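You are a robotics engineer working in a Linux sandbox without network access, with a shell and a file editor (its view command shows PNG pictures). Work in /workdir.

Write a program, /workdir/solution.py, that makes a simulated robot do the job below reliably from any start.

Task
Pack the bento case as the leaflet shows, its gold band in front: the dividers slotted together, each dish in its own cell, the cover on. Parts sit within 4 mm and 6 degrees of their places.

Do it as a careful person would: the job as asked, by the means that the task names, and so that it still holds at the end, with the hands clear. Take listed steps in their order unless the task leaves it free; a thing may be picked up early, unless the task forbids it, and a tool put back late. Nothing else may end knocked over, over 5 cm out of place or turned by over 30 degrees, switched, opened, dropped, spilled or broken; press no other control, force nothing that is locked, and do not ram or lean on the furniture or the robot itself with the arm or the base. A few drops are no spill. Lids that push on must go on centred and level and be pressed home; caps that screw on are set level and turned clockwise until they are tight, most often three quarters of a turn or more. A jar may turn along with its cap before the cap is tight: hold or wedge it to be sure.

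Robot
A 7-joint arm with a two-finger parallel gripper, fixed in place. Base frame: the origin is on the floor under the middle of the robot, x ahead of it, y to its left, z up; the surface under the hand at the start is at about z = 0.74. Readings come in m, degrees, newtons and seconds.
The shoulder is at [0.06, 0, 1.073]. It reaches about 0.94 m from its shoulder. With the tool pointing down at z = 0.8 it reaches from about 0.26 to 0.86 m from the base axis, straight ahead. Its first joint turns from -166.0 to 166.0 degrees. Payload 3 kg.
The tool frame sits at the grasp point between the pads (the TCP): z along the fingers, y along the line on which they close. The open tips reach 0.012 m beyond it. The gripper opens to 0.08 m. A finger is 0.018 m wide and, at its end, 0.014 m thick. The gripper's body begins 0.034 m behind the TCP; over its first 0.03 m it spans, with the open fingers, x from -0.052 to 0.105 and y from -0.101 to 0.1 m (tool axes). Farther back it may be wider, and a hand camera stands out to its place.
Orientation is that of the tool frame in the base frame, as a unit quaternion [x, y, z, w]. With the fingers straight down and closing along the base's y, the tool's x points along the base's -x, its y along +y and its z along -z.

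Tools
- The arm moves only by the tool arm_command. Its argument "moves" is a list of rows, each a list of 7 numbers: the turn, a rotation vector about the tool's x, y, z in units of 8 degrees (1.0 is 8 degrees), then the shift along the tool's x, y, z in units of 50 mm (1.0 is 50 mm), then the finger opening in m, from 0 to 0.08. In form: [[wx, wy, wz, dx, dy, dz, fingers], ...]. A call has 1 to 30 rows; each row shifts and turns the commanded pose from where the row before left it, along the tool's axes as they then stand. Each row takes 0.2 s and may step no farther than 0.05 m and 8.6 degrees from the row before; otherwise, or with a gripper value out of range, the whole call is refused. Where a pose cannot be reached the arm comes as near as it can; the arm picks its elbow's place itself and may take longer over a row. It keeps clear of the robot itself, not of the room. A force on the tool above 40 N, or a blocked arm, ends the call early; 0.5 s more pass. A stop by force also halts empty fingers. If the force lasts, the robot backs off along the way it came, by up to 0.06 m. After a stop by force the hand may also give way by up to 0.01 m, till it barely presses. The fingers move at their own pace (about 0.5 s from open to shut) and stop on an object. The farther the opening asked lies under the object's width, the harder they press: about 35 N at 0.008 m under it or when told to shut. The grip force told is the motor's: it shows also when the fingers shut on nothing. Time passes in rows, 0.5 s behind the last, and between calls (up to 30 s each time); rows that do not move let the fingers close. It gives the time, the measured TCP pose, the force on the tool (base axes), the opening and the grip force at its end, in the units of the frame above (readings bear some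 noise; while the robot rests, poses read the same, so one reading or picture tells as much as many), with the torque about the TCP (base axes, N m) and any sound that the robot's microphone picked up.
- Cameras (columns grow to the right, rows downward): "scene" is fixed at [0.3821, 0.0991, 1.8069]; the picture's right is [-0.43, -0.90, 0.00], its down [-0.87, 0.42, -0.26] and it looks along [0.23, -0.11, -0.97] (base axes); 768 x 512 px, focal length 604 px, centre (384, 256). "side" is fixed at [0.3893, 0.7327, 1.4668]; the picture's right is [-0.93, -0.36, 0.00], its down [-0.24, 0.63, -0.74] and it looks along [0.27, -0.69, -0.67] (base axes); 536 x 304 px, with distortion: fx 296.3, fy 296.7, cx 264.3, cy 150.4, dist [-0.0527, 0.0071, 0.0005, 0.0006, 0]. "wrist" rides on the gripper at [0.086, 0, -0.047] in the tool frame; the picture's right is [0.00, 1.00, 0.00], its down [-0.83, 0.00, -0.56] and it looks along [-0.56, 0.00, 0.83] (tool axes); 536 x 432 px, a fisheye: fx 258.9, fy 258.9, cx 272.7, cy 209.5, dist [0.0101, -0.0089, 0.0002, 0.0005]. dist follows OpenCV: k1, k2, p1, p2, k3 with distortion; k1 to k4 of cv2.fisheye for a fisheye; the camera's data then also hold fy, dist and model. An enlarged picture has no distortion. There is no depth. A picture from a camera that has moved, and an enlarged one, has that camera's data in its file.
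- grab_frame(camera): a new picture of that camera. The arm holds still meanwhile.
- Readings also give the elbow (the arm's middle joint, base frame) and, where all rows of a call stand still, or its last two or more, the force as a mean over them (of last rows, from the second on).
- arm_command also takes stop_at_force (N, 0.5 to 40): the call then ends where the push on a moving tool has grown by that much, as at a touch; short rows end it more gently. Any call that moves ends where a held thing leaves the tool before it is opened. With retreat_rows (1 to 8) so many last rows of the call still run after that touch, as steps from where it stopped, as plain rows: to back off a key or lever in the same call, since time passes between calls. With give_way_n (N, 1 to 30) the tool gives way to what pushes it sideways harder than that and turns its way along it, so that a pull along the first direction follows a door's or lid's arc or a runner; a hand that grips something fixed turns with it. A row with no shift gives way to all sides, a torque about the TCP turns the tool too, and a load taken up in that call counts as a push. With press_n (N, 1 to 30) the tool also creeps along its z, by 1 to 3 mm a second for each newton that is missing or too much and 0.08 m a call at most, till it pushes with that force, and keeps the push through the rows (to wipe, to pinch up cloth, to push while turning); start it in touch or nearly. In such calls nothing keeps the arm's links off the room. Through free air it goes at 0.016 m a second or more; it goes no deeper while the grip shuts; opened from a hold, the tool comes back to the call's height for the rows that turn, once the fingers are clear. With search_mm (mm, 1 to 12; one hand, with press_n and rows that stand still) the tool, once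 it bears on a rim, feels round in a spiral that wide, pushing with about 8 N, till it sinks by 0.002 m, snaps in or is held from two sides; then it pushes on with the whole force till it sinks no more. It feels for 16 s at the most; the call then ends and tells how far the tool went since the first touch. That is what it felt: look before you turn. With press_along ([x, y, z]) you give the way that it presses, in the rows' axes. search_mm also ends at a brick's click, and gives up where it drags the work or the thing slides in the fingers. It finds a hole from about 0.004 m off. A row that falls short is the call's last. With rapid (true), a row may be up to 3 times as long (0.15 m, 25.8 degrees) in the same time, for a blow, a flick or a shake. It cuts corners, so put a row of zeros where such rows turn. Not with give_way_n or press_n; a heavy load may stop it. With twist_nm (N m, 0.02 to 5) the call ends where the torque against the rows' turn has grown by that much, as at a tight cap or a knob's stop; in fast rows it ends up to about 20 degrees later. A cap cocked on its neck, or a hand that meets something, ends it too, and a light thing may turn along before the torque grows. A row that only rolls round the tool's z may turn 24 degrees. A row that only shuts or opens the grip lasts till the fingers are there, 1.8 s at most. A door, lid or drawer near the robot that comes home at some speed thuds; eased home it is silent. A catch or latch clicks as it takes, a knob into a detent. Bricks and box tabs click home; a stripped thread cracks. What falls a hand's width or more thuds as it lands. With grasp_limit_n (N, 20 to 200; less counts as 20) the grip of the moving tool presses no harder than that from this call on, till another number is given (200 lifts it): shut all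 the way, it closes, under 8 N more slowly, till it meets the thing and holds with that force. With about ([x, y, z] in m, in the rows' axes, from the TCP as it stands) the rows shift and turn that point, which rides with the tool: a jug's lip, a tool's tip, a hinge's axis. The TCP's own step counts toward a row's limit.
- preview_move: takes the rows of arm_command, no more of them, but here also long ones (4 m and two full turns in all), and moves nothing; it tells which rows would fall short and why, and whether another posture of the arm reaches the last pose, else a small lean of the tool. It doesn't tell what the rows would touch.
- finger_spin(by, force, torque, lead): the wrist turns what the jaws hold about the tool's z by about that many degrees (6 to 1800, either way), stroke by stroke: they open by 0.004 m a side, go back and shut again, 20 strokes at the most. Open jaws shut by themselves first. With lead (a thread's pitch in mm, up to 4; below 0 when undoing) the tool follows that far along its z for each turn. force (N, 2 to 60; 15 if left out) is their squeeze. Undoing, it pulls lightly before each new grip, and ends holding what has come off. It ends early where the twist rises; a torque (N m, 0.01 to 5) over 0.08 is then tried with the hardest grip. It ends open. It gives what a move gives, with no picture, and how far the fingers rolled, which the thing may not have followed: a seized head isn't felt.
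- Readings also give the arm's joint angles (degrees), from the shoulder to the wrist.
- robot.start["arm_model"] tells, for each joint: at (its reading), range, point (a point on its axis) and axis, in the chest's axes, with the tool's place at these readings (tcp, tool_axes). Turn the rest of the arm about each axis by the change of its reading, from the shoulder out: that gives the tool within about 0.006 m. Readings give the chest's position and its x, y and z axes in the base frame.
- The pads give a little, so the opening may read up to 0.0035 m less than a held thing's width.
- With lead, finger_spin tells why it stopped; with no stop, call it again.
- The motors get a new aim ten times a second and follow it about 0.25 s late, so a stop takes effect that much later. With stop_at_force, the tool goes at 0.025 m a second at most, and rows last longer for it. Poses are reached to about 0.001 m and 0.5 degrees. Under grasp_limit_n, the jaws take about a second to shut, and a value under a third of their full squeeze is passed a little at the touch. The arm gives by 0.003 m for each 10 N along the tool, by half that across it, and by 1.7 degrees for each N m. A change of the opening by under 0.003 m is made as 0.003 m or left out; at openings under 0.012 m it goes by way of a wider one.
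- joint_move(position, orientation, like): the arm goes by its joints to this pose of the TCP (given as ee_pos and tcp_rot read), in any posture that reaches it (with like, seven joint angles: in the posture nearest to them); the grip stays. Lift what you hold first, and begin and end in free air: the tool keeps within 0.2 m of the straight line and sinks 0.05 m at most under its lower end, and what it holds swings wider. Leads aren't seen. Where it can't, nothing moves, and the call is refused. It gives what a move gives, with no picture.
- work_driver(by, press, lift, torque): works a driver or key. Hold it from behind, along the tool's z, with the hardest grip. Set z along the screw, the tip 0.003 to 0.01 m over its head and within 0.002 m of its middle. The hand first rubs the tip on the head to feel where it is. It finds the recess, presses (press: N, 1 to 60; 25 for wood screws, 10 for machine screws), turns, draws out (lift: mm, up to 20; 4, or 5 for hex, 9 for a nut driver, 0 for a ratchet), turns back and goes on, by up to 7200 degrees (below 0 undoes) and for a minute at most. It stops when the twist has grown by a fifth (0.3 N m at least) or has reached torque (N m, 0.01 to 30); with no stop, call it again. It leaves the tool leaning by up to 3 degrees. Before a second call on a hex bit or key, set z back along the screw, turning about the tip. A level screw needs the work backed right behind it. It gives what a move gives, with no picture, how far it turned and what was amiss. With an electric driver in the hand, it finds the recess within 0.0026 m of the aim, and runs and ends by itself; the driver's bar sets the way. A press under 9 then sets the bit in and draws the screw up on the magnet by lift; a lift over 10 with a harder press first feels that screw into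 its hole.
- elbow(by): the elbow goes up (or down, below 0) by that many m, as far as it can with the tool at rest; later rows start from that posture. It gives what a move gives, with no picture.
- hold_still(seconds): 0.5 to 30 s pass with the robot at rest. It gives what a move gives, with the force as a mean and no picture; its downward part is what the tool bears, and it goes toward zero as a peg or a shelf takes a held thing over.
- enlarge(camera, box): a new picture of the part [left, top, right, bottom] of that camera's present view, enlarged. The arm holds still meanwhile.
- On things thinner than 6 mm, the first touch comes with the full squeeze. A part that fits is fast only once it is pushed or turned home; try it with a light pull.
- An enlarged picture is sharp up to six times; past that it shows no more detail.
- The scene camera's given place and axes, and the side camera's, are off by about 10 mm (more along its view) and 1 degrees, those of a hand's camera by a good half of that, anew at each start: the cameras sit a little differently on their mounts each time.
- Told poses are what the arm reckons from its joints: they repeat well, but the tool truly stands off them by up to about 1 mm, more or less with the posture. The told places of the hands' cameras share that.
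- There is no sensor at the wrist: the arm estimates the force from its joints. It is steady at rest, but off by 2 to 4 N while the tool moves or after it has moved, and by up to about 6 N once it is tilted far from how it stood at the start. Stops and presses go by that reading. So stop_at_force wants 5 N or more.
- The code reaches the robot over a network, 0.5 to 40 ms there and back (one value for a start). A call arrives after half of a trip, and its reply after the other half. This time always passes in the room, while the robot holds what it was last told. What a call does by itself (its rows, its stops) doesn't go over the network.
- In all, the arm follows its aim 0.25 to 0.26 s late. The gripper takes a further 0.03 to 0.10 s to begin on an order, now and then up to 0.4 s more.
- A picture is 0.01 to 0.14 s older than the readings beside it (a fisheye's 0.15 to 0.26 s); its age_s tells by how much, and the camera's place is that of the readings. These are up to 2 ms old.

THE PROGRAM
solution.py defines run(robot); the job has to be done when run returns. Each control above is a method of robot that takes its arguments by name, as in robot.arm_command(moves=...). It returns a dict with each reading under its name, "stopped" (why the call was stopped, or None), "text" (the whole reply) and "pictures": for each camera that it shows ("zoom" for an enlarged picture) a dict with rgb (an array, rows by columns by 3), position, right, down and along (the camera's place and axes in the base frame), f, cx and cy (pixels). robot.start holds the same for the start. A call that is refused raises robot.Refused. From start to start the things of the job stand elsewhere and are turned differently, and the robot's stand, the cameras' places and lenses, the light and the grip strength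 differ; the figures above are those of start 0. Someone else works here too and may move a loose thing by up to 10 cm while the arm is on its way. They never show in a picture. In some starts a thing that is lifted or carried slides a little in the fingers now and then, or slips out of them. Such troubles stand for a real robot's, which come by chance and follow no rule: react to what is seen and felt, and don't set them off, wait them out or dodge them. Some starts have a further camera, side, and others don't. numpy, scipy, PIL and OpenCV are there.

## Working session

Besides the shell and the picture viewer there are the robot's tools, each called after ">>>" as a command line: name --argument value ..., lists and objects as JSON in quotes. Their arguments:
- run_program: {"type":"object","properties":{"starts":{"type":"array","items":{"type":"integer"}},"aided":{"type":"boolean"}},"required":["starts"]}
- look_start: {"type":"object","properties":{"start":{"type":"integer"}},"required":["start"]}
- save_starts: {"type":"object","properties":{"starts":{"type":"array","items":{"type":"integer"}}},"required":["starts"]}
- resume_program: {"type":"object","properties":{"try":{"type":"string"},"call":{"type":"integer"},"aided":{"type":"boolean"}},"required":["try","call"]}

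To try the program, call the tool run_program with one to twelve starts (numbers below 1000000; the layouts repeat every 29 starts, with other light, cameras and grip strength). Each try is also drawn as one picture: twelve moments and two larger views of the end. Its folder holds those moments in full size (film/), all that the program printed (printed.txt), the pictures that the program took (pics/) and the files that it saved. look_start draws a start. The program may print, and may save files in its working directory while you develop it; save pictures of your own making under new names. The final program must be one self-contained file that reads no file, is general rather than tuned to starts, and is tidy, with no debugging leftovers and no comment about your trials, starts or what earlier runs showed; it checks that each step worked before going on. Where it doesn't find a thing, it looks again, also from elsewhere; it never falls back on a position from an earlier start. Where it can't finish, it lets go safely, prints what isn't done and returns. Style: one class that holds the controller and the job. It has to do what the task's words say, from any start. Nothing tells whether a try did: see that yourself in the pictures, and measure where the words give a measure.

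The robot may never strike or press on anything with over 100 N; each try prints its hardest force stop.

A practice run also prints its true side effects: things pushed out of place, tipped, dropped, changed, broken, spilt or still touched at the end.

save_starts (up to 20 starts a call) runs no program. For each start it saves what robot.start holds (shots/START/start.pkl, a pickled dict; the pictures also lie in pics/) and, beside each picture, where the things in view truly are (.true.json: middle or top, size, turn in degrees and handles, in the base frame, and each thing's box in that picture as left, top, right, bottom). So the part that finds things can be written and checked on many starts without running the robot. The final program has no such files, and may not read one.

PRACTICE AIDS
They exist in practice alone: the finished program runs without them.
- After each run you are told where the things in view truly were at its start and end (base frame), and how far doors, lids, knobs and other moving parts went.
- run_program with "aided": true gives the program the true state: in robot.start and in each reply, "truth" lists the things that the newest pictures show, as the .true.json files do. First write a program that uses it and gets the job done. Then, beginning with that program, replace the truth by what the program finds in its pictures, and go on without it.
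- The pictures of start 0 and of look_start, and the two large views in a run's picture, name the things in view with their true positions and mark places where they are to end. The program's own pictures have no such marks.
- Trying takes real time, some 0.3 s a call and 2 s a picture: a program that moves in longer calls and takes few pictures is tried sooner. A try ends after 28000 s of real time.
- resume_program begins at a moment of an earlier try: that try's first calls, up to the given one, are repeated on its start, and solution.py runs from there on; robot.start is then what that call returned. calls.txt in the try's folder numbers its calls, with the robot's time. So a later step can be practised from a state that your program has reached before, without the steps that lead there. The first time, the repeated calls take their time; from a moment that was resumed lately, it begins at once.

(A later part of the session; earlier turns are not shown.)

```bash
cd /workdir && ls && wc -l src/*.py solution.py && cat mk.sh && cat dev/clean.py && cat dev/chk.py
```

```text
dev
mk.sh
pics
runs
shots
solution.py
src
start0
tmp
   381 src/a_geom.py
    66 src/a_parts.py
    86 src/a_parts2.py
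    63 src/a_parts2b.py
    76 src/a_parts3.py
   284 src/b_robot.py
   128 src/c_dividers.py
   172 src/d_dishes.py
    81 src/d_fallen.py
    99 src/e_cover.py
  1476 solution.py
  2912 total
#!/bin/bash
cd /workdir; cat src/a_*.py src/[b-z]_*.py dev/hook.py dev/$1.py > solution.py; python -c "import ast;ast.parse(open('solution.py').read())"
"""Builds the final solution.py from src, without the notes."""
import glob, re, sys
text = ''.join(open(f).read() for f in sorted(glob.glob('/workdir/src/a_*.py')) + sorted(glob.glob('/workdir/src/[b-z]_*.py')))
text = re.sub(r'    def note\(self, \*what\):\n.*\n', '', text)
text = ''.join(l for l in text.splitlines(True) if not re.match(r'\s*self\.(note\(|tag = )', l))
text = text.rstrip('\n') + '\n\n\ndef run(robot):\n    BentoPacker(robot).pack()\n'
open(sys.argv[1] if len(sys.argv) > 1 else '/workdir/solution.py', 'w').write(text)
"""Checks pasted true end poses: start; case x y yaw; 4 dividers x y; cover x y yaw; 9 dishes x y yaw (mm, degrees)."""
import sys, numpy as np
CELLS=[(-1,1),(0,1),(1,1),(-1,0),(0,0),(1,0),(-1,-1),(0,-1),(1,-1)]
NAMES='omelette blackbean radish carrot knotweed pork soy rice plum'.split()
for l in sys.stdin:
    if not l.strip(): continue
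    p=[np.array(a.split(),float) for a in l.split(';')]
    c=p[1]; a=np.radians(c[2]); R=np.array([[np.cos(a),-np.sin(a)],[np.sin(a),np.cos(a)]])
    loc=lambda xy:(xy-c[:2])@R
    dv=[loc(x) for x in p[2].reshape(4,2)]
    de=[np.hypot(*(np.abs(d)-s)) for d,s in zip(dv,[(0,27.83),(30.33,0)]*2)]
    D=p[4].reshape(9,3); e=[np.hypot(*(loc(d[:2])-np.multiply(k,(60.67,55.83)))) for d,k in zip(D,CELLS)]
    y=np.abs((D[:,2]-c[2]+180)%360-180)
    print(int(p[0][0]),'div %.1f cover %.1f/%.0f dish %.1f (%s) yaw %.0f (%s)'%(max(de),np.hypot(*loc(p[3][:2])),abs((p[3][2]-c[2]+90)%180-90),max(e),NAMES[np.argmax(e)],y.max(),NAMES[y.argmax()]))
```

```bash
cd /workdir && python dev/clean.py tmp/clean_now.py && cat tmp/clean_now.py | sed -n 1,400p
```

```text
"""Packs the bento case: four dividers, nine dishes and the cover."""
import math
from contextlib import suppress
from itertools import product
from types import SimpleNamespace

import cv2
import numpy as np
from scipy.ndimage import maximum_filter
from scipy.optimize import minimize
from scipy.spatial.transform import Rotation

DEG = math.pi / 180
X, Y, Z = np.eye(3)

# The arm (m).
SHOULDER = np.array([0.06, 0.0, 1.073])
WRIST_BACK, WRIST_ASIDE = 0.207, 0.088   # from the TCP to the wrist's centre
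STRETCH = 0.706                          # shoulder to wrist with the elbow still bent
TURN_RANGE = (-105 * DEG, 190 * DEG)     # of the hand against the arm's own bearing
TIP = 0.012                              # the finger tips reach this far beyond the TCP
HAND_OUTLINE = np.array([(x, side * y, -0.034) for x, y in ((0.105, 0.03), (0.028, 0.1), (-0.028, 0.1), (-0.052, 0.025))
                         for side in (-1, 1)])
OPEN_FINGERS = np.array([(x, y, 0) for x in (-0.009, 0, 0.009) for y in (-0.043, -0.03, 0.03, 0.043)])
TABLE = 0.74
CARRY = 0.15                             # the TCP's height over the table on its ways

# The case. Its frame lies in the middle of the walls' top, the gold band on the -y side.
CASE_TOP = 0.032
CASE_OUTER, CASE_INNER = (0.0968, 0.0893), (0.0892, 0.0817)
WALL = (0.093, 0.0855)
SLOTS = (0.03033, 0.02783)
BAND = 0.024


# ---------------------------------------------------------------- geometry

def pose(place=(0, 0, 0), yaw=0.0):
    """A level 4x4 pose."""
    c, s = math.cos(yaw), math.sin(yaw)
    return np.array([[c, -s, 0, place[0]], [s, c, 0, place[1]], [0, 0, 1, place[2]], [0, 0, 0, 1.0]])


def nudge(six):
    """The pose made of a shift and a rotation vector."""
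    out = np.eye(4)
    out[:3, :3], out[:3, 3] = cv2.Rodrigues(np.array(six[3:6], float))[0], six[:3]
    return out


def six_of(frame):
    return np.r_[frame[:3, 3], Rotation.from_matrix(frame[:3, :3]).as_rotvec()]


def apply(frame, points):
    return np.asarray(points) @ frame[:3, :3].T + frame[:3, 3]


def inv(frame):
    return np.linalg.inv(frame)


def shifted(frame, by):
    return pose(by) @ frame


def at_height(frame, z):
    return shifted(frame, (z - frame[2, 3]) * Z)


def at_least(frame, z):
    return at_height(frame, max(frame[2, 3], z))


def yaw_of(frame):
    return math.atan2(-frame[0, 1], frame[1, 1])


def wrap(angle, period=2 * math.pi):
    return (angle + period / 2) % period - period / 2


def gap(a, b):
    """The level distance between two poses."""
    return math.hypot(*(a[:2, 3] - b[:2, 3]))


def bearing(place):
    return math.atan2(place[1] - SHOULDER[1], place[0] - SHOULDER[0])


def hand(place, heading, lean=0.0):
    """The tool pointing down, its camera looking along heading, its fingers leaning that way."""
    return pose(place, heading) @ nudge([0, 0, 0, 0, math.pi - lean, 0])


def wrist_turn(tool):
    """The hand's heading against the arm's bearing, within the last joint's range."""
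    middle = sum(TURN_RANGE) / 2
    return middle + wrap(yaw_of(tool) - bearing(tool[:3, 3]) - middle)


def reachable(tool, margin=0.0):
    axis = tool[:3, 2]
    arm = tool[:3, 3] - WRIST_BACK * axis - SHOULDER
    along = arm @ axis
    stretch = math.hypot(along, np.linalg.norm(arm - along * axis) - WRIST_ASIDE)
    return stretch < STRETCH - margin and TURN_RANGE[0] < wrist_turn(tool) < TURN_RANGE[1]


def between(start, end, shares):
    """Poses on the straight way from start to end; the wrist turns the way that its range allows."""
    yaws = [bearing(t[:3, 3]) + wrist_turn(t) for t in (start, end)]
    first, last = (pose(yaw=-yaw)[:3, :3] @ t[:3, :3] for yaw, t in zip(yaws, (start, end)))
    tilt = Rotation.from_matrix(first.T @ last).as_rotvec()
    way = []
    for share in shares:
        step = pose(start[:3, 3] + share * (end[:3, 3] - start[:3, 3]), yaws[0] + share * (yaws[1] - yaws[0]))
        step[:3, :3] = step[:3, :3] @ first @ Rotation.from_rotvec(share * tilt).as_matrix()
        way.append(step)
    return way


def within_reach(start, end):
    """The poses to go by; where the straight way would leave the arm's reach, it bends toward the shoulder."""
    middle = between(start, end, [0.5])[0]
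    inward = -pose(yaw=bearing(middle[:3, 3]))[:3, 0]
    for bend in np.arange(0, 0.15, 0.02):
        way = [start, shifted(middle, bend * inward), end] if bend else [start, end]
        if all(reachable(tool) for leg in zip(way, way[1:]) for tool in between(*leg, np.linspace(0.1, 0.9, 7))):
            return way
    return [start, end]


def solve(residuals, start, spread, scale):
    """Robust least squares; each unknown is drawn toward zero with the given spread."""
    x, spread = np.array(start, float), np.asarray(spread, float)
    for _ in range(4):
        r = residuals(x)
        slope = np.stack([(residuals(x + 1e-6 * e) - r) / 1e-6 for e in np.eye(len(x))], 1)
        weighted = slope.T / (1 + (r / scale) ** 2)
        x -= np.linalg.solve(weighted @ slope + np.diag(spread ** -2), weighted @ r + x / spread ** 2)
    return x


def descend(cost, count, step, gain):
    """The so many unknowns, begun at zero, at which the cost is least; it ends at so small a step and gain."""
    options = {'initial_simplex': np.vstack([np.zeros(count), np.eye(count)]), 'xatol': step, 'fatol': gain}
    return minimize(cost, np.zeros(count), method='Nelder-Mead', options=options).x


# ---------------------------------------------------------------- pictures

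def camera_of(picture):
    """The camera's pose as the robot tells it."""
    u, _, vt = np.linalg.svd(np.array([picture['right'], picture['down'], picture['along']], float).T)
    frame = pose(picture['position'])
    frame[:3, :3] = u @ vt
    return frame


def view_of(picture, white=(1.0, 1.0, 1.0)):
    """An enlarged (hence undistorted) picture with its colour cast taken out."""
    rgb = cv2.GaussianBlur(picture['rgb'].astype(np.float32), (0, 0), 0.7) / np.float32(white)
    told = camera_of(picture)
    return SimpleNamespace(rgb=rgb, told=told, camera=told, f=picture['f'], blockers=[],
                           centre=np.array([picture['cx'], picture['cy']]) - 0.5)


def project(view, points):
    local = (points - view.camera[:3, 3]) @ view.camera[:3, :3]
    return view.centre + view.f * local[..., :2] / np.maximum(local[..., 2:], 1e-3)


def sample(image, pixels):
    """The picture's values at these places, NaN outside of it."""
    pixels = np.clip(pixels, -9, 9999).astype(np.float32)
    grid = pixels.reshape(-1, pixels.shape[-2], 2)
    values = cv2.remap(image, grid[..., 0], grid[..., 1], cv2.INTER_LINEAR, borderValue=(np.nan,) * 3)
    return values.reshape(pixels.shape[:-1] + image.shape[2:])


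def visible(view, points):
    """Which points lie in the picture and not behind one of its blockers (pose, half sizes)."""
    pixels = project(view, points)
    seen = ((pixels > 3) & (pixels < np.array(view.rgb.shape[1::-1]) - 4)).all(-1)
    for frame, half in view.blockers:
        eye = apply(inv(frame), view.camera[:3, 3])
        ray = apply(inv(frame), points) - eye + 1e-12
        a, b = (-np.array(half) - eye) / ray, (np.array(half) - eye) / ray
        enter, leave = np.minimum(a, b).max(-1), np.maximum(a, b).min(-1)
        seen &= ~((enter < leave) & (enter < 1) & (leave > 0))
    return seen


def plan_view(view, frame, half, step):
    """The picture laid onto the frame's xy plane, and the point that each of its cells shows."""
    ticks = np.arange(-round(half / step), round(half / step) + 1) * step
    points = apply(frame, np.stack([*np.meshgrid(ticks, ticks), np.zeros((len(ticks),) * 2)], -1))
    shrink = step * view.f / np.linalg.norm(frame[:3, 3] - view.camera[:3, 3])
    rgb = cv2.GaussianBlur(view.rgb, (0, 0), 0.4 * shrink) if shrink > 1.5 else view.rgb
    return sample(rgb, project(view, points)), points


def aim_point(view, z):
    """Where the middle of the picture meets the level z."""
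    ray = view.camera[:3, :3] @ np.r_[(np.array(view.rgb.shape[1::-1]) / 2 - view.centre) / view.f, 1]
    return view.camera[:3, 3] + ray * (z - view.camera[2, 3]) / min(ray[2], -0.3)


def line(start, end, normal, count):
    """Edge samples: rows of point, tangent and outward normal."""
    start, end = np.array(start, float), np.array(end, float)
    points = start + np.linspace(0, 1, count)[:, None] * (end - start)
    return np.hstack([points, np.tile(np.r_[(end - start) / np.linalg.norm(end - start), normal], (count, 1))])


def circle(radius, z, sign=1, count=60):
    angles = np.arange(count) * 2 * math.pi / count
    out = np.stack([np.cos(angles), np.sin(angles), np.zeros(count)], 1)
    return np.hstack([radius * out + z * Z, np.cross(Z, out), sign * out])


def find_edges(view, frame, outline, mix, reach):
    """Finds the outline's edges in the picture, at most reach pixels from where the frame puts them.

    mix weighs the colours into a value that falls outward; with None any change of colour counts.
    """
    edges = outline(apply(inv(frame), view.camera[:3, 3]))
    edges = edges[visible(view, apply(frame, edges[:, :3]))]
    if not len(edges):
        return SimpleNamespace(points=np.zeros((0, 3)), pixels=np.zeros((0, 2)), across=np.zeros((0, 2)), sought=0)
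    pixels, ahead, outside = (project(view, apply(frame, edges[:, :3] + 1e-4 * d))
                              for d in (0, edges[:, 3:6], edges[:, 6:9]))
    across = (ahead - pixels)[:, ::-1] * [-1, 1]
    across *= (np.where((across * (outside - pixels)).sum(1) < 0, -1, 1) / np.linalg.norm(across, axis=1))[:, None]
    along = across[:, ::-1] * [-1, 1]
    ticks = np.arange(-reach - 1.5, reach + 1.6, 0.5)
    strip = pixels[:, None] + ticks[:, None] * across[:, None]
    profile = np.mean([sample(view.rgb, strip + k * along[:, None]) for k in (-2, -1, 0, 1, 2)], 0)
    fall = np.nan_to_num(profile[:, :-4] - profile[:, 4:])
    fall = np.linalg.norm(fall, axis=2) if mix is None else fall @ np.float32(mix)
    best = (fall * np.exp(-0.3 * (ticks[2:-2] / reach) ** 2))[:, 1:-1].argmax(1) + 1
    before, peak, after = (fall[np.arange(len(fall)), best + k] for k in (-1, 0, 1))
    offset = ticks[2:-2][best] + np.clip(0.25 * (after - before) / np.maximum(2 * peak - before - after, 1e-3), -1, 1)
    good = peak > max(3.0, 0.15 * np.percentile(peak, 80))
    return SimpleNamespace(points=edges[good, :3], pixels=(pixels + offset[:, None] * across)[good],
                           across=across[good], sought=len(edges))


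def misfit(view, frame, found):
    return ((project(view, apply(frame, found.points)) - found.pixels) * found.across).sum(1)


def fit(views, guess, outline, mix, spread, reaches):
    """Moves a thing's pose until its outline lies on the pictures' edges.

    Gives the pose and the share of the outline that the pictures bear out.
    """
    x = np.zeros(6)
    for reach in reaches:
        found = [find_edges(view, guess @ nudge(x), outline, mix, reach) for view in views]

        def residuals(six):
            return np.concatenate([misfit(v, guess @ nudge(six), f) for v, f in zip(views, found)])

        x = solve(residuals, x, spread, max(0.5, reach / 5))
    return guess @ nudge(x), np.sum(np.abs(residuals(x)) < 1.0) / max(20, sum(f.sought for f in found))


def chroma(rgb):
    rgb = np.nan_to_num(np.asarray(rgb, np.float32)) + 2
    return rgb / rgb.sum(-1, keepdims=True)


def likeness(rgb, colour, tolerance):
    """1 where the picture has that colour, however bright, falling to 0 beyond the tolerance."""
    return np.clip(1.6 - np.linalg.norm(chroma(rgb) - chroma(colour), axis=-1) / tolerance, 0, 1)


def correlate(image, kernel):
    return cv2.filter2D(np.nan_to_num(image), -1, np.float32(kernel / kernel.sum()), borderType=cv2.BORDER_CONSTANT)


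def disc_mean(image, radius):
    """The picture's mean within so many cells of each cell."""
    reach = math.ceil(radius)
    return correlate(image, np.hypot(*np.mgrid[-reach:reach + 1, -reach:reach + 1]) < radius)


def arc_means(image, radius, half):
    """The picture's means on the eighths of a ring round each cell."""
    reach = math.ceil(radius + half)
    offsets = np.mgrid[-reach:reach + 1, -reach:reach + 1]
    ring, angle = np.abs(np.hypot(*offsets) - radius) < half, np.arctan2(*offsets)
    return [correlate(image, ring & (np.cos(angle - turn) > 0.9)) for turn in np.arange(8) * 45 * DEG]


def peaks_of(score, points, apart, least):
    """The points at which the score has a peak over least, the highest first."""
    peaks = (score == maximum_filter(score, apart)) & (score > least)
    return points[peaks][np.argsort(-score[peaks])]


# ---------------------------------------------------------------- the case

RED = (1, -1, 0)


def case_rim(eye):
    """The outer top edges of those red walls that stand out against the table as seen from eye."""
    edges = [np.zeros((0, 9))]
    for axis, (out, along) in enumerate(((X, Y), (Y, X))):
        for side in (out, -out):
            wall, end = side * CASE_OUTER[axis], along * (CASE_INNER[1 - axis] - 0.004)
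            if (eye - wall) @ side < 0.003:
                edge = line(wall - end, wall + end, side, 40)
                edges.append(edge[np.abs(edge[:, 0]) > BAND + 0.004])
    return np.vstack(edges)


def case_outline(eye):
    """The rim and the walls' inner top edges."""
    edges = [case_rim(eye)]
    for axis, (out, along) in enumerate(((X, Y), (Y, X))):
        for side in (out, -out):
            lip, end = side * CASE_INNER[axis], along * (CASE_INNER[1 - axis] - 0.004)
            edge = line(lip - end, lip + end, -side, 34)
            edges.append(edge[np.abs(np.abs(edge[:, :3] @ along) - SLOTS[1 - axis]) > 0.006])
    return np.vstack(edges)


def spot_case(view, table):
    """The best match for the red frame anywhere in the picture, and its score (1 is perfect)."""
    step = 0.003
    rgb, points = plan_view(view, pose(aim_point(view, table + CASE_TOP)), 0.6, step)
    red = np.clip(((rgb[..., 0] - rgb[..., 1:].max(-1)) / (rgb[..., 0] + 15) - 0.2) * 5, 0, 1)
    grid = np.stack([*np.meshgrid(*[np.arange(-55, 56) * step] * 2), np.zeros((111, 111))], -1)
    best = (-1.0, None)
    for yaw in np.arange(0, 180, 3) * DEG:
        beyond = (np.abs(apply(pose(yaw=-yaw), grid)[..., :2]) - CASE_OUTER).max(-1)
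        score = correlate(red, np.abs(beyond + 0.004) < 0.004) - correlate(red, np.abs(beyond - 0.012) < 0.004)
        if score.max() > best[0]:
            best = (score.max(), pose(points.reshape(-1, 3)[score.argmax()], yaw))
    return best[1], best[0]


def facing_band(view, case):
    """The case's pose turned by quarters so that the gold band lies on its -y side."""
    points = np.array([[(x, -y, 0) for x in np.linspace(-0.018, 0.018, 15)] for y in np.arange(0.08, 0.104, 0.0005)])
    turned = [case @ pose(yaw=k * math.pi / 2) for k in range(4)]
    rgbs = [np.nan_to_num(sample(view.rgb, project(view, apply(frame, points)))) for frame in turned]
    return turned[np.argmax([(rgb[..., 1] - rgb[..., 2]).mean(1).max() for rgb in rgbs])]


def calibrate(views, case):
    """Finds together how the camera sits on its mount and where the case stands, and how well that fits."""
    spread = np.r_[[0.012] * 3, [DEG] * 3, 0.1, 0.1, 0.002, 1e-4, 1e-4, 1.0]
    x = np.zeros(12)

    def placed(twelve):
        for view in views:
            view.camera = view.told @ nudge(twelve[:6])
        return case @ nudge(twelve[6:])

    def residuals(twelve):
        frame = placed(twelve)
        return np.concatenate([misfit(view, frame, f) for view, f in zip(views, found)])

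    found, guess = [], placed(x)
    for view in views:
        own = fit([view], guess, case_rim, RED, [0.02, 0.02, 0.015, 1e-3, 1e-3, 0.1], (28, 14, 6, 3))[0]
        found.append(find_edges(view, own, case_rim, RED, 2))
    for scale in (10, 3, 1):
        x = solve(residuals, x, spread, scale)
    for reach in (4, 2.5):
        found = [find_edges(view, placed(x), case_outline, RED, reach) for view in views]
        x = solve(residuals, x, spread, 0.7)
    frame = placed(x)
    support = min(np.sum(np.abs(misfit(v, frame, f)) < 1.3) / max(40, f.sought) for v, f in zip(views, found))
    return nudge(x[:6]), frame, support


# ---------------------------------------------------------------- the dividers

# A divider's frame lies in the middle of its top, x along it.
DIVIDER_TOP, DIVIDER_HEIGHT, DIVIDER_HALF = 0.033, 0.024, 0.002
DIVIDER_LENGTH = {'green': 0.185, 'pale': 0.170}
CHAMFER = (0.0015, 0.003)
DIVIDER_COLOUR = {'green': (102, 127, 66), 'pale': (169, 146, 112)}
YELLOWISH = (0, 1, -1)


def divider_outline(kind, reach=(-1.0, 1.0)):
    """The edges of a divider that stand out against what lies behind it, as far as their x lies within reach."""
    end = DIVIDER_LENGTH[kind] / 2

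    def outline(eye):
        edges = []
        for side in (-1, 1):
```

```bash
cd /workdir && sed -n 400,700p tmp/clean_now.py
```

```text
        for side in (-1, 1):
            if side * eye[1] < DIVIDER_HALF + 0.01 * eye[2]:
                top = line((0.003 - end, side * DIVIDER_HALF, 0), (end - 0.003, side * DIVIDER_HALF, 0), side * Y, 90)
                edges.append(top[np.abs(np.abs(top[:, 0]) - SLOTS[0]) > 0.006])
            slope = (end - side * eye[0]) / eye[2]
            x, z = (end - CHAMFER[0], 0) if slope > 0.5 else (end, -CHAMFER[1])
            z = z if slope > 0 else CHAMFER[1] - DIVIDER_HEIGHT
            edges.append(line((side * x, -0.0007, z), (side * x, 0.0007, z), side * X, 8))
        edges = np.vstack(edges)
        return edges[(edges[:, 0] > reach[0]) & (edges[:, 0] < reach[1])]

    return outline


def fit_divider(view, kind, guess, reach):
    """Fits a divider whose height is known: its sides as far as reach, and its near end, which may have slid."""
    end, glow = DIVIDER_LENGTH[kind] / 2, view.rgb @ np.float32(YELLOWISH)
    for _ in range(2):
        guess, support = fit([view], guess, divider_outline(kind, (0.002 - end, reach)), YELLOWISH,
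                             [1e-5, 0.003, 1e-5, 1e-5, 1e-5, 0.03], (16, 6, 2))
        middle = apply(guess, line((0.004 - end, 0, 0), (0.03 - end, 0, 0), Y, 20)[:, :3])
        level = np.nan_to_num(np.percentile(sample(glow, project(view, middle)), 70))
        flat = SimpleNamespace(**{**vars(view), 'rgb': np.minimum(glow, 0.6 * level)[..., None]})
        guess, tip = fit([flat], guess, divider_outline(kind, (-1, 0.002 - end)), (1,),
                         [0.02] + [1e-5] * 5, (60, 10, 3))
    return guess if support > 0.5 and tip > 0.2 else None


def spot_dividers(view, table, kind):
    """The poses of upright dividers of that kind in the picture, the best first."""
    step, end = 0.0015, DIVIDER_LENGTH[kind] / 2
    rgb, points = plan_view(view, pose(aim_point(view, table + DIVIDER_TOP)), 0.3, step)
    light = np.nan_to_num(rgb[..., 1] - rgb[..., 2]) / np.percentile(view.rgb[..., 1], 80)
    glow = np.float32(likeness(rgb, DIVIDER_COLOUR[kind], 0.06) * light)
    ridge = np.clip(2 * glow / np.maximum(cv2.dilate(glow, np.ones((11, 11))), 0.12) - 0.8, 0, 1)
    grid = np.stack([*np.meshgrid(*[np.arange(-70, 71) * step] * 2), np.zeros((141, 141))], -1)
    yaws, scores = np.arange(0, 180, 2) * DEG, []
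    for yaw in yaws:
        along, across = np.abs(apply(pose(yaw=-yaw), grid)[..., :2]).transpose(2, 0, 1)
        middle, flanks = ((along < end) * np.exp(-((across - d) / 0.0015) ** 2) for d in (0, 0.011))
        kernel = middle / middle.sum() - flanks / flanks.sum()
        scores.append(cv2.filter2D(np.float32(ridge), -1, np.float32(kernel), borderType=cv2.BORDER_CONSTANT))
    score, turn, found = np.max(scores, 0), np.argmax(scores, 0), []
    while score.max() > 0.4:
        cell = np.unravel_index(score.argmax(), score.shape)
        found.append(pose(points[cell], yaws[turn[cell]]))
        score[(np.abs(apply(inv(found[-1]), points)[..., :2]) < (2 * end, 0.015)).all(-1)] = 0
    return found


# ---------------------------------------------------------------- the dishes

# A dish's frame lies in the middle of its rim.
DISH_RADIUS, DISH_BORE = 0.0232, 0.0206
RIM_ON_TRAY, RIM_IN_CASE = 0.041, 0.048
CELL = (0.06067, 0.05583)

# For each dish: its cell (column, row) on the leaflet, its rim's and its food's colour,
# and how often the food's pattern repeats in a turn.
DISHES = {
    'blue omelette': ((-1, 1), (49, 55, 75), (124, 103, 46), 2),
    'yellow black bean': ((0, 1), (126, 105, 54), (28, 25, 21), 8),
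    'green radish': ((1, 1), (60, 77, 61), (147, 112, 119), 2),
    'teal carrot': ((-1, 0), (47, 70, 69), (115, 60, 23), 3),
    'purple knotweed': ((0, 0), (78, 62, 91), (96, 103, 73), 6),
    'white pork': ((1, 0), (114, 112, 109), (85, 62, 43), 2),
    'pink soy bean': ((-1, -1), (123, 93, 97), (51, 72, 31), 8),
    'brown rice': ((0, -1), (86, 64, 52), (142, 139, 135), 5),
    'orange plum': ((1, -1), (113, 74, 47), (75, 28, 27), 3),
}
STRIPED = ('blue omelette', 'white pork')   # these foods lie in strips along the dish's x
PATTERN_SLACK = {'green radish': 13 * DEG}  # its pattern tells the turn no finer

# Where the fainter patterns show: the height over the rim, the least and greatest radius, and the colours' weights.
FAINT_PATTERNS = {
    'brown rice': (0.0065, (0.003, 0.006), (-1, -1, -1)),
    'yellow black bean': (0.0, (0.010, 0.018), (0, 0, 1)),
    'green radish': (-0.002, (0.013, 0.018), (1, 1, 1)),
}


def rings(view, dish, radii):
    """The picture's colours on circles about the dish's middle, as radii by angles by colours."""
    points = np.array([circle(radius, 0, count=72)[:, :3] for radius in radii])
    return sample(view.rgb, project(view, apply(dish, points)))


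def name_dish(view, dish):
    """The dish that has these colours, whatever the brightness; how much they differ; how much of its rim shows."""
    rim = rings(view, dish, [0.0219])[0]
    seen = np.r_[np.median(rim, 0), rings(view, dish, np.arange(4, 16) * 1e-3).mean((0, 1))]
    differences = {name: np.std(np.log((seen + 4) / (np.r_[own_rim, food] + 4)))
                   for name, (_, own_rim, food, _) in DISHES.items()}
    name = min(differences, key=differences.get)
    return name, np.nan_to_num(differences[name], nan=9), likeness(rim, DISHES[name][1], 0.05).mean()


def fit_dish(view, guess):
    """Fits the rim's inner edge near the guess; gives a score (1 is perfect), the dish's name and its pose."""
    millimetre = 0.001 * view.f / np.linalg.norm(guess[:3, 3] - view.camera[:3, 3])
    dish, support = fit([view], guess, lambda eye: circle(DISH_BORE, 0, -1), (1, 1, 1), [0.002] * 2 + [1e-5] * 4,
                        (1 + millimetre, 2))
    name, difference, rim = name_dish(view, dish)
    return (support - 2.5 * difference) * math.sqrt(rim), name, dish


def spot_dishes(view, centre, half):
    """The dishes, by name, whose rims lie at the centre's level and within half of it."""
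    step = 0.001
    rgb, points = plan_view(view, pose(centre), half + DISH_RADIUS, step)
    slope = np.nan_to_num(np.gradient(cv2.GaussianBlur(np.log(rgb.sum(-1) + 20), (0, 0), 0.8), step))
    slope /= np.hypot(*slope) + 15
    offsets = np.mgrid[-24:25, -24:25] * step
    radius = np.hypot(*offsets) + 1e-9
    ring = np.exp(-((radius - DISH_BORE) / 0.0008) ** 2)
    kernels = np.float32(offsets / radius * ring / ring.sum())
    score = sum(cv2.filter2D(np.float32(part), -1, kernel) for part, kernel in zip(slope, kernels))
    guesses = [pose(place) for place in peaks_of(score, points, 7, 0.25)[:400]]
    fits = [fit_dish(view, guess) for guess in guesses if name_dish(view, guess)[2] > 0.25]
    return {name: dish for quality, name, dish in sorted(fits, key=lambda f: f[0]) if quality > 0.35}


def pattern_yaw(view, name, dish):
    """The yaw that the food's pattern shows, the nearest to the dish's present one among equal turns."""
    height, radii, mix = FAINT_PATTERNS.get(name, (0.002, (0.006, 0.019), (1, 1, 1)))
    food, repeats = shifted(dish, height * Z), DISHES[name][3]
    if name in STRIPED:
        shade = np.log(np.nan_to_num(plan_view(view, food, 0.012, 0.0005)[0]).sum(-1) + 30)
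        down, right = np.gradient(cv2.GaussianBlur(shade, (0, 0), 1.0))
        wave = -((right + 1j * down) ** 2)[np.hypot(*np.mgrid[-24:25, -24:25]) < 20].sum()
    else:
        wave = np.fft.ifft(np.nan_to_num(rings(view, food, np.linspace(*radii, 14))).sum(0) @ mix)[repeats]
    turn = np.angle(wave) / repeats
    return yaw_of(dish) + (turn if abs(turn) > PATTERN_SLACK.get(name, 0) else 0)


# A dish that has fallen may lie any way. Its frame then lies in its middle, so far under the rim.
DISH_MIDDLE = 0.018
DISH_HULL = np.vstack([circle(radius, DISH_MIDDLE - depth, count=24)
                       for radius, depth in ((DISH_RADIUS, 0), (DISH_RADIUS, 0.029), (0.017, 0.04))])[:, :3]
DISH_WALL = np.vstack([circle(DISH_RADIUS, DISH_MIDDLE - depth, count=24) for depth in (0.003, 0.011, 0.019, 0.027)])
DISH_DISC = np.vstack([circle(radius, 0, count=12) for radius in (0.005, 0.01, 0.014)])[:, :3]


def like_dish(view, rgb, name):
    """How much these colours are like the dish's wall, which is more saturated than its rim."""
    tint, seen = chroma(DISHES[name][1]) - 1 / 3, chroma(rgb) - 1 / 3
    off = np.linalg.norm(seen - np.clip(seen @ tint / (tint @ tint), 0.9, 1.9)[..., None] * tint, axis=-1)
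    shade = np.log((np.nan_to_num(rgb).mean(-1) + 1) / np.mean(DISHES[name][1]) * 90 / np.median(view.rgb[::40, ::40]))
    return np.clip(1.6 - off / (0.02 + 0.15 * np.linalg.norm(tint)), 0, 1) * np.clip(3 - 3 * np.abs(shade), 0, 1)


def fallen_score(view, name, dish):
    """How well the picture shows the dish in this pose, by its silhouette and its colours (1 is perfect)."""
    hull = cv2.convexHull(np.float32(project(view, apply(dish, DISH_HULL))))[:, 0]
    hull = np.vstack([hull, hull[:1]])
    run = np.r_[0, np.cumsum(np.hypot(*np.diff(hull, axis=0).T))]
    border = np.stack([np.interp(np.arange(60) / 60 * run[-1], run, column) for column in hull.T], 1)
    borders = border + np.array([-0.15, -0.05, 0.05])[:, None, None] * (border - border.mean(0))
    shades = np.log(sample(view.rgb, borders) + 10)
    within, step = np.nan_to_num(np.linalg.norm(np.diff(shades, axis=0), axis=2))
    eye = apply(inv(dish), view.camera[:3, 3])
    eye /= np.linalg.norm(eye)
    wall, end = (sample(view.rgb, project(view, apply(dish, points))) for points in
                 (DISH_WALL[:, :3], DISH_DISC + (DISH_MIDDLE - 0.04 * (eye[2] < 0)) * Z))
    end = like_dish(view, end, name).mean() if eye[2] < 0 else likeness(end.mean(0), DISHES[name][2], 0.05)
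    weights = np.r_[np.maximum(DISH_WALL[:, 6:] @ eye - 0.2, 0), 20 * abs(eye[2])]
    return np.mean(step / (step + within + 0.08)) * np.average(np.r_[like_dish(view, wall, name), end], weights=weights)


def fit_fallen(views, name, place, tries):
    """The pose near that place in which the pictures show the dish best, and its score."""
    def cost(five, start):
        dish = shifted(start, 0.004 * five[:3]) @ nudge(np.r_[0, 0, 0, 0.25 * five[3:], 0])
        return 0.002 * five[:3] @ five[:3] - np.mean([fallen_score(view, name, dish) for view in views]), dish

    attitudes = [pose(yaw=yaw * DEG) @ nudge([0, 0, 0, 0, tilt * DEG, 0])
                 for tilt, count in ((1, 1), (45, 8), (90, 16), (135, 8), (179, 1))
                 for yaw in np.arange(count) * 360 / count]
    found, places = [], [place + by for by in product((-0.01, 0, 0.01), (-0.01, 0, 0.01), (0, 0.018))]
    for _ in range(2):
        starts = [shifted(attitude, place) for place in places for attitude in attitudes]
        for start in sorted(starts, key=lambda start: cost(np.zeros(5), start)[0])[:tries]:
            found.append(cost(descend(lambda five: cost(five, start)[0], 5, 0.1, 0.003), start))
        score, dish = min(found, key=lambda match: match[0])
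        places = [dish[:3, 3]]
    return dish, -score


def spot_fallen(view, name, level):
    """Spots of the dish's size and colour in the picture, the best first."""
    step = 0.002
    rgb, points = plan_view(view, pose(aim_point(view, level)), 0.34, step)
    slope = np.nan_to_num(np.linalg.norm(np.gradient(np.log(rgb + 10), axis=(0, 1)), axis=(0, 3)))
    edges = cv2.dilate(np.float32(slope / (slope + 0.08)), np.ones((3, 3)))
    around = np.mean(np.sort(arc_means(edges, 0.024 / step, 0.003 / step), 0)[:5], 0)
    return peaks_of(disc_mean(np.float32(like_dish(view, rgb, name)), 0.02 / step) * around, points, 15, 0.1)


# ---------------------------------------------------------------- the cover

# The cover's frame lies in the middle of its top, x along its longer sides.
COVER_HALF, COVER_WALL = (0.1025, 0.095), 0.004
COVER_LEVELS = (0.065, 0.056, 0.088)   # its top over the table: on the board, on the table, on the case's walls
COVER_SEAT = pose(0.032 * Z)
KNOB_RADIUS, KNOB_TOP, KNOB_HEAD = 0.0137, 0.026, 0.015


def knob_outline(eye):
    """The silhouette of the knob's head: its top's far edge and its foot's near edge."""
    top, foot = circle(KNOB_RADIUS, KNOB_TOP - 0.0025), circle(KNOB_RADIUS, KNOB_TOP - KNOB_HEAD)
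    facing = ((eye - top[:, :3]) * top[:, 6:]).sum(1) > 0
    return np.vstack([top[~facing], foot[facing & (np.abs(top[:, 6:8] @ eye[:2]) < 0.7 * np.hypot(*eye[:2]))]])


def cover_outline(inset=0.0):
    """The edges round the cover's top."""
    edges = []
    for axis, (out, along) in enumerate(((X, Y), (Y, X))):
        for side in (out, -out):
            middle, end = side * (COVER_HALF[axis] - inset) - COVER_WALL * Z, along * (COVER_HALF[1 - axis] - 0.008)
            edges.append(line(middle - end, middle + end, side, 80))
    return np.vstack(edges)


COVER_EDGES = np.array([cover_outline(0.0), cover_outline(COVER_WALL)])


def cover_score(view, cover):
    """The share of the cover's sides along which both faces of its wall show as edges, however faint."""
    points, out = COVER_EDGES[..., :3], COVER_EDGES[..., 6:]
    inside, outside = (np.log(sample(view.rgb, project(view, apply(cover, points + d * out))).sum(-1) + 30)
                       for d in (-0.0008, 0.0008))
    step = np.where(visible(view, apply(cover, points)), np.nan_to_num(inside - outside), 0)
    step = np.abs(step.reshape(2, -1, 10).mean(2))
    return np.mean(np.sqrt(np.prod(step / (step + 0.06), 0)))


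def fit_cover(views, guess):
    """Moves the cover's pose to where it scores best; gives the pose and the score."""
    def moved(four):
        return guess @ pose(0.001 * four[:3], four[3] * DEG)

    def cost(four):
        return 0.002 * four @ four - np.mean([cover_score(view, moved(four)) for view in views])

    best = descend(cost, 4, 0.05, 0.001)
    return moved(best), -cost(best)


def spot_knobs(view, level, half):
    """The darkest round spots at that level in the picture, the best first."""
    step = 0.0015
    rgb, points = plan_view(view, pose(aim_point(view, level)), half, step)
    shade = np.log(rgb.max(-1) + 10)
    around = np.min(arc_means(shade, 0.024 / step, 0.003 / step), 0)
    score = np.nan_to_num(around - disc_mean(np.nan_to_num(shade, nan=9), (KNOB_RADIUS - 0.002) / step))
    return peaks_of(score, points, 15, 0.15)[:4]


def spot_cover(view, table, half):
    """The best match for the cover at any of its levels, and its score."""
    found = [(None, 0.0)]
    for top in table + np.array(COVER_LEVELS):
        covers = []
        for place in spot_knobs(view, top + KNOB_TOP - 0.005, half):
            knob, support = fit([view], at_height(pose(place), top), knob_outline, (-1, -1, -1),
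                                [0.003] * 2 + [1e-5] * 4, (8, 4, 2))
            if support > 0.5:
                covers += [pose(knob[:3, 3], yaw) for yaw in np.arange(180) * DEG]
        if covers:
            found.append(fit_cover([view], max(covers, key=lambda cover: cover_score(view, cover))))
    return max(found, key=lambda match: match[1])


class BentoPacker:
    """The controller and the job."""

    class Slipped(Exception):
        """The held thing has left the fingers."""

    def __init__(self, robot):
        self.robot = robot
        self.reading = self.at_rest = robot.start
        self.aim, self.aim_is_rough = self.tool(), True
        self.opening, self.holding = 0.08, False
        self.lens = robot.start['pictures']['wrist']
        self.on_tool = inv(self.aim) @ camera_of(self.lens)
        self.mount = np.eye(4)
        self.white = np.ones(3)
        self.table = TABLE
        self.case = self.rack = self.tray = None
        self.dishes = {}

    # ------------------------------------------------------------ moving

    def tool(self):
        frame = pose(self.reading['ee_pos'])
        frame[:3, :3] = Rotation.from_quat(self.reading['tcp_rot']).as_matrix()
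        return frame
```

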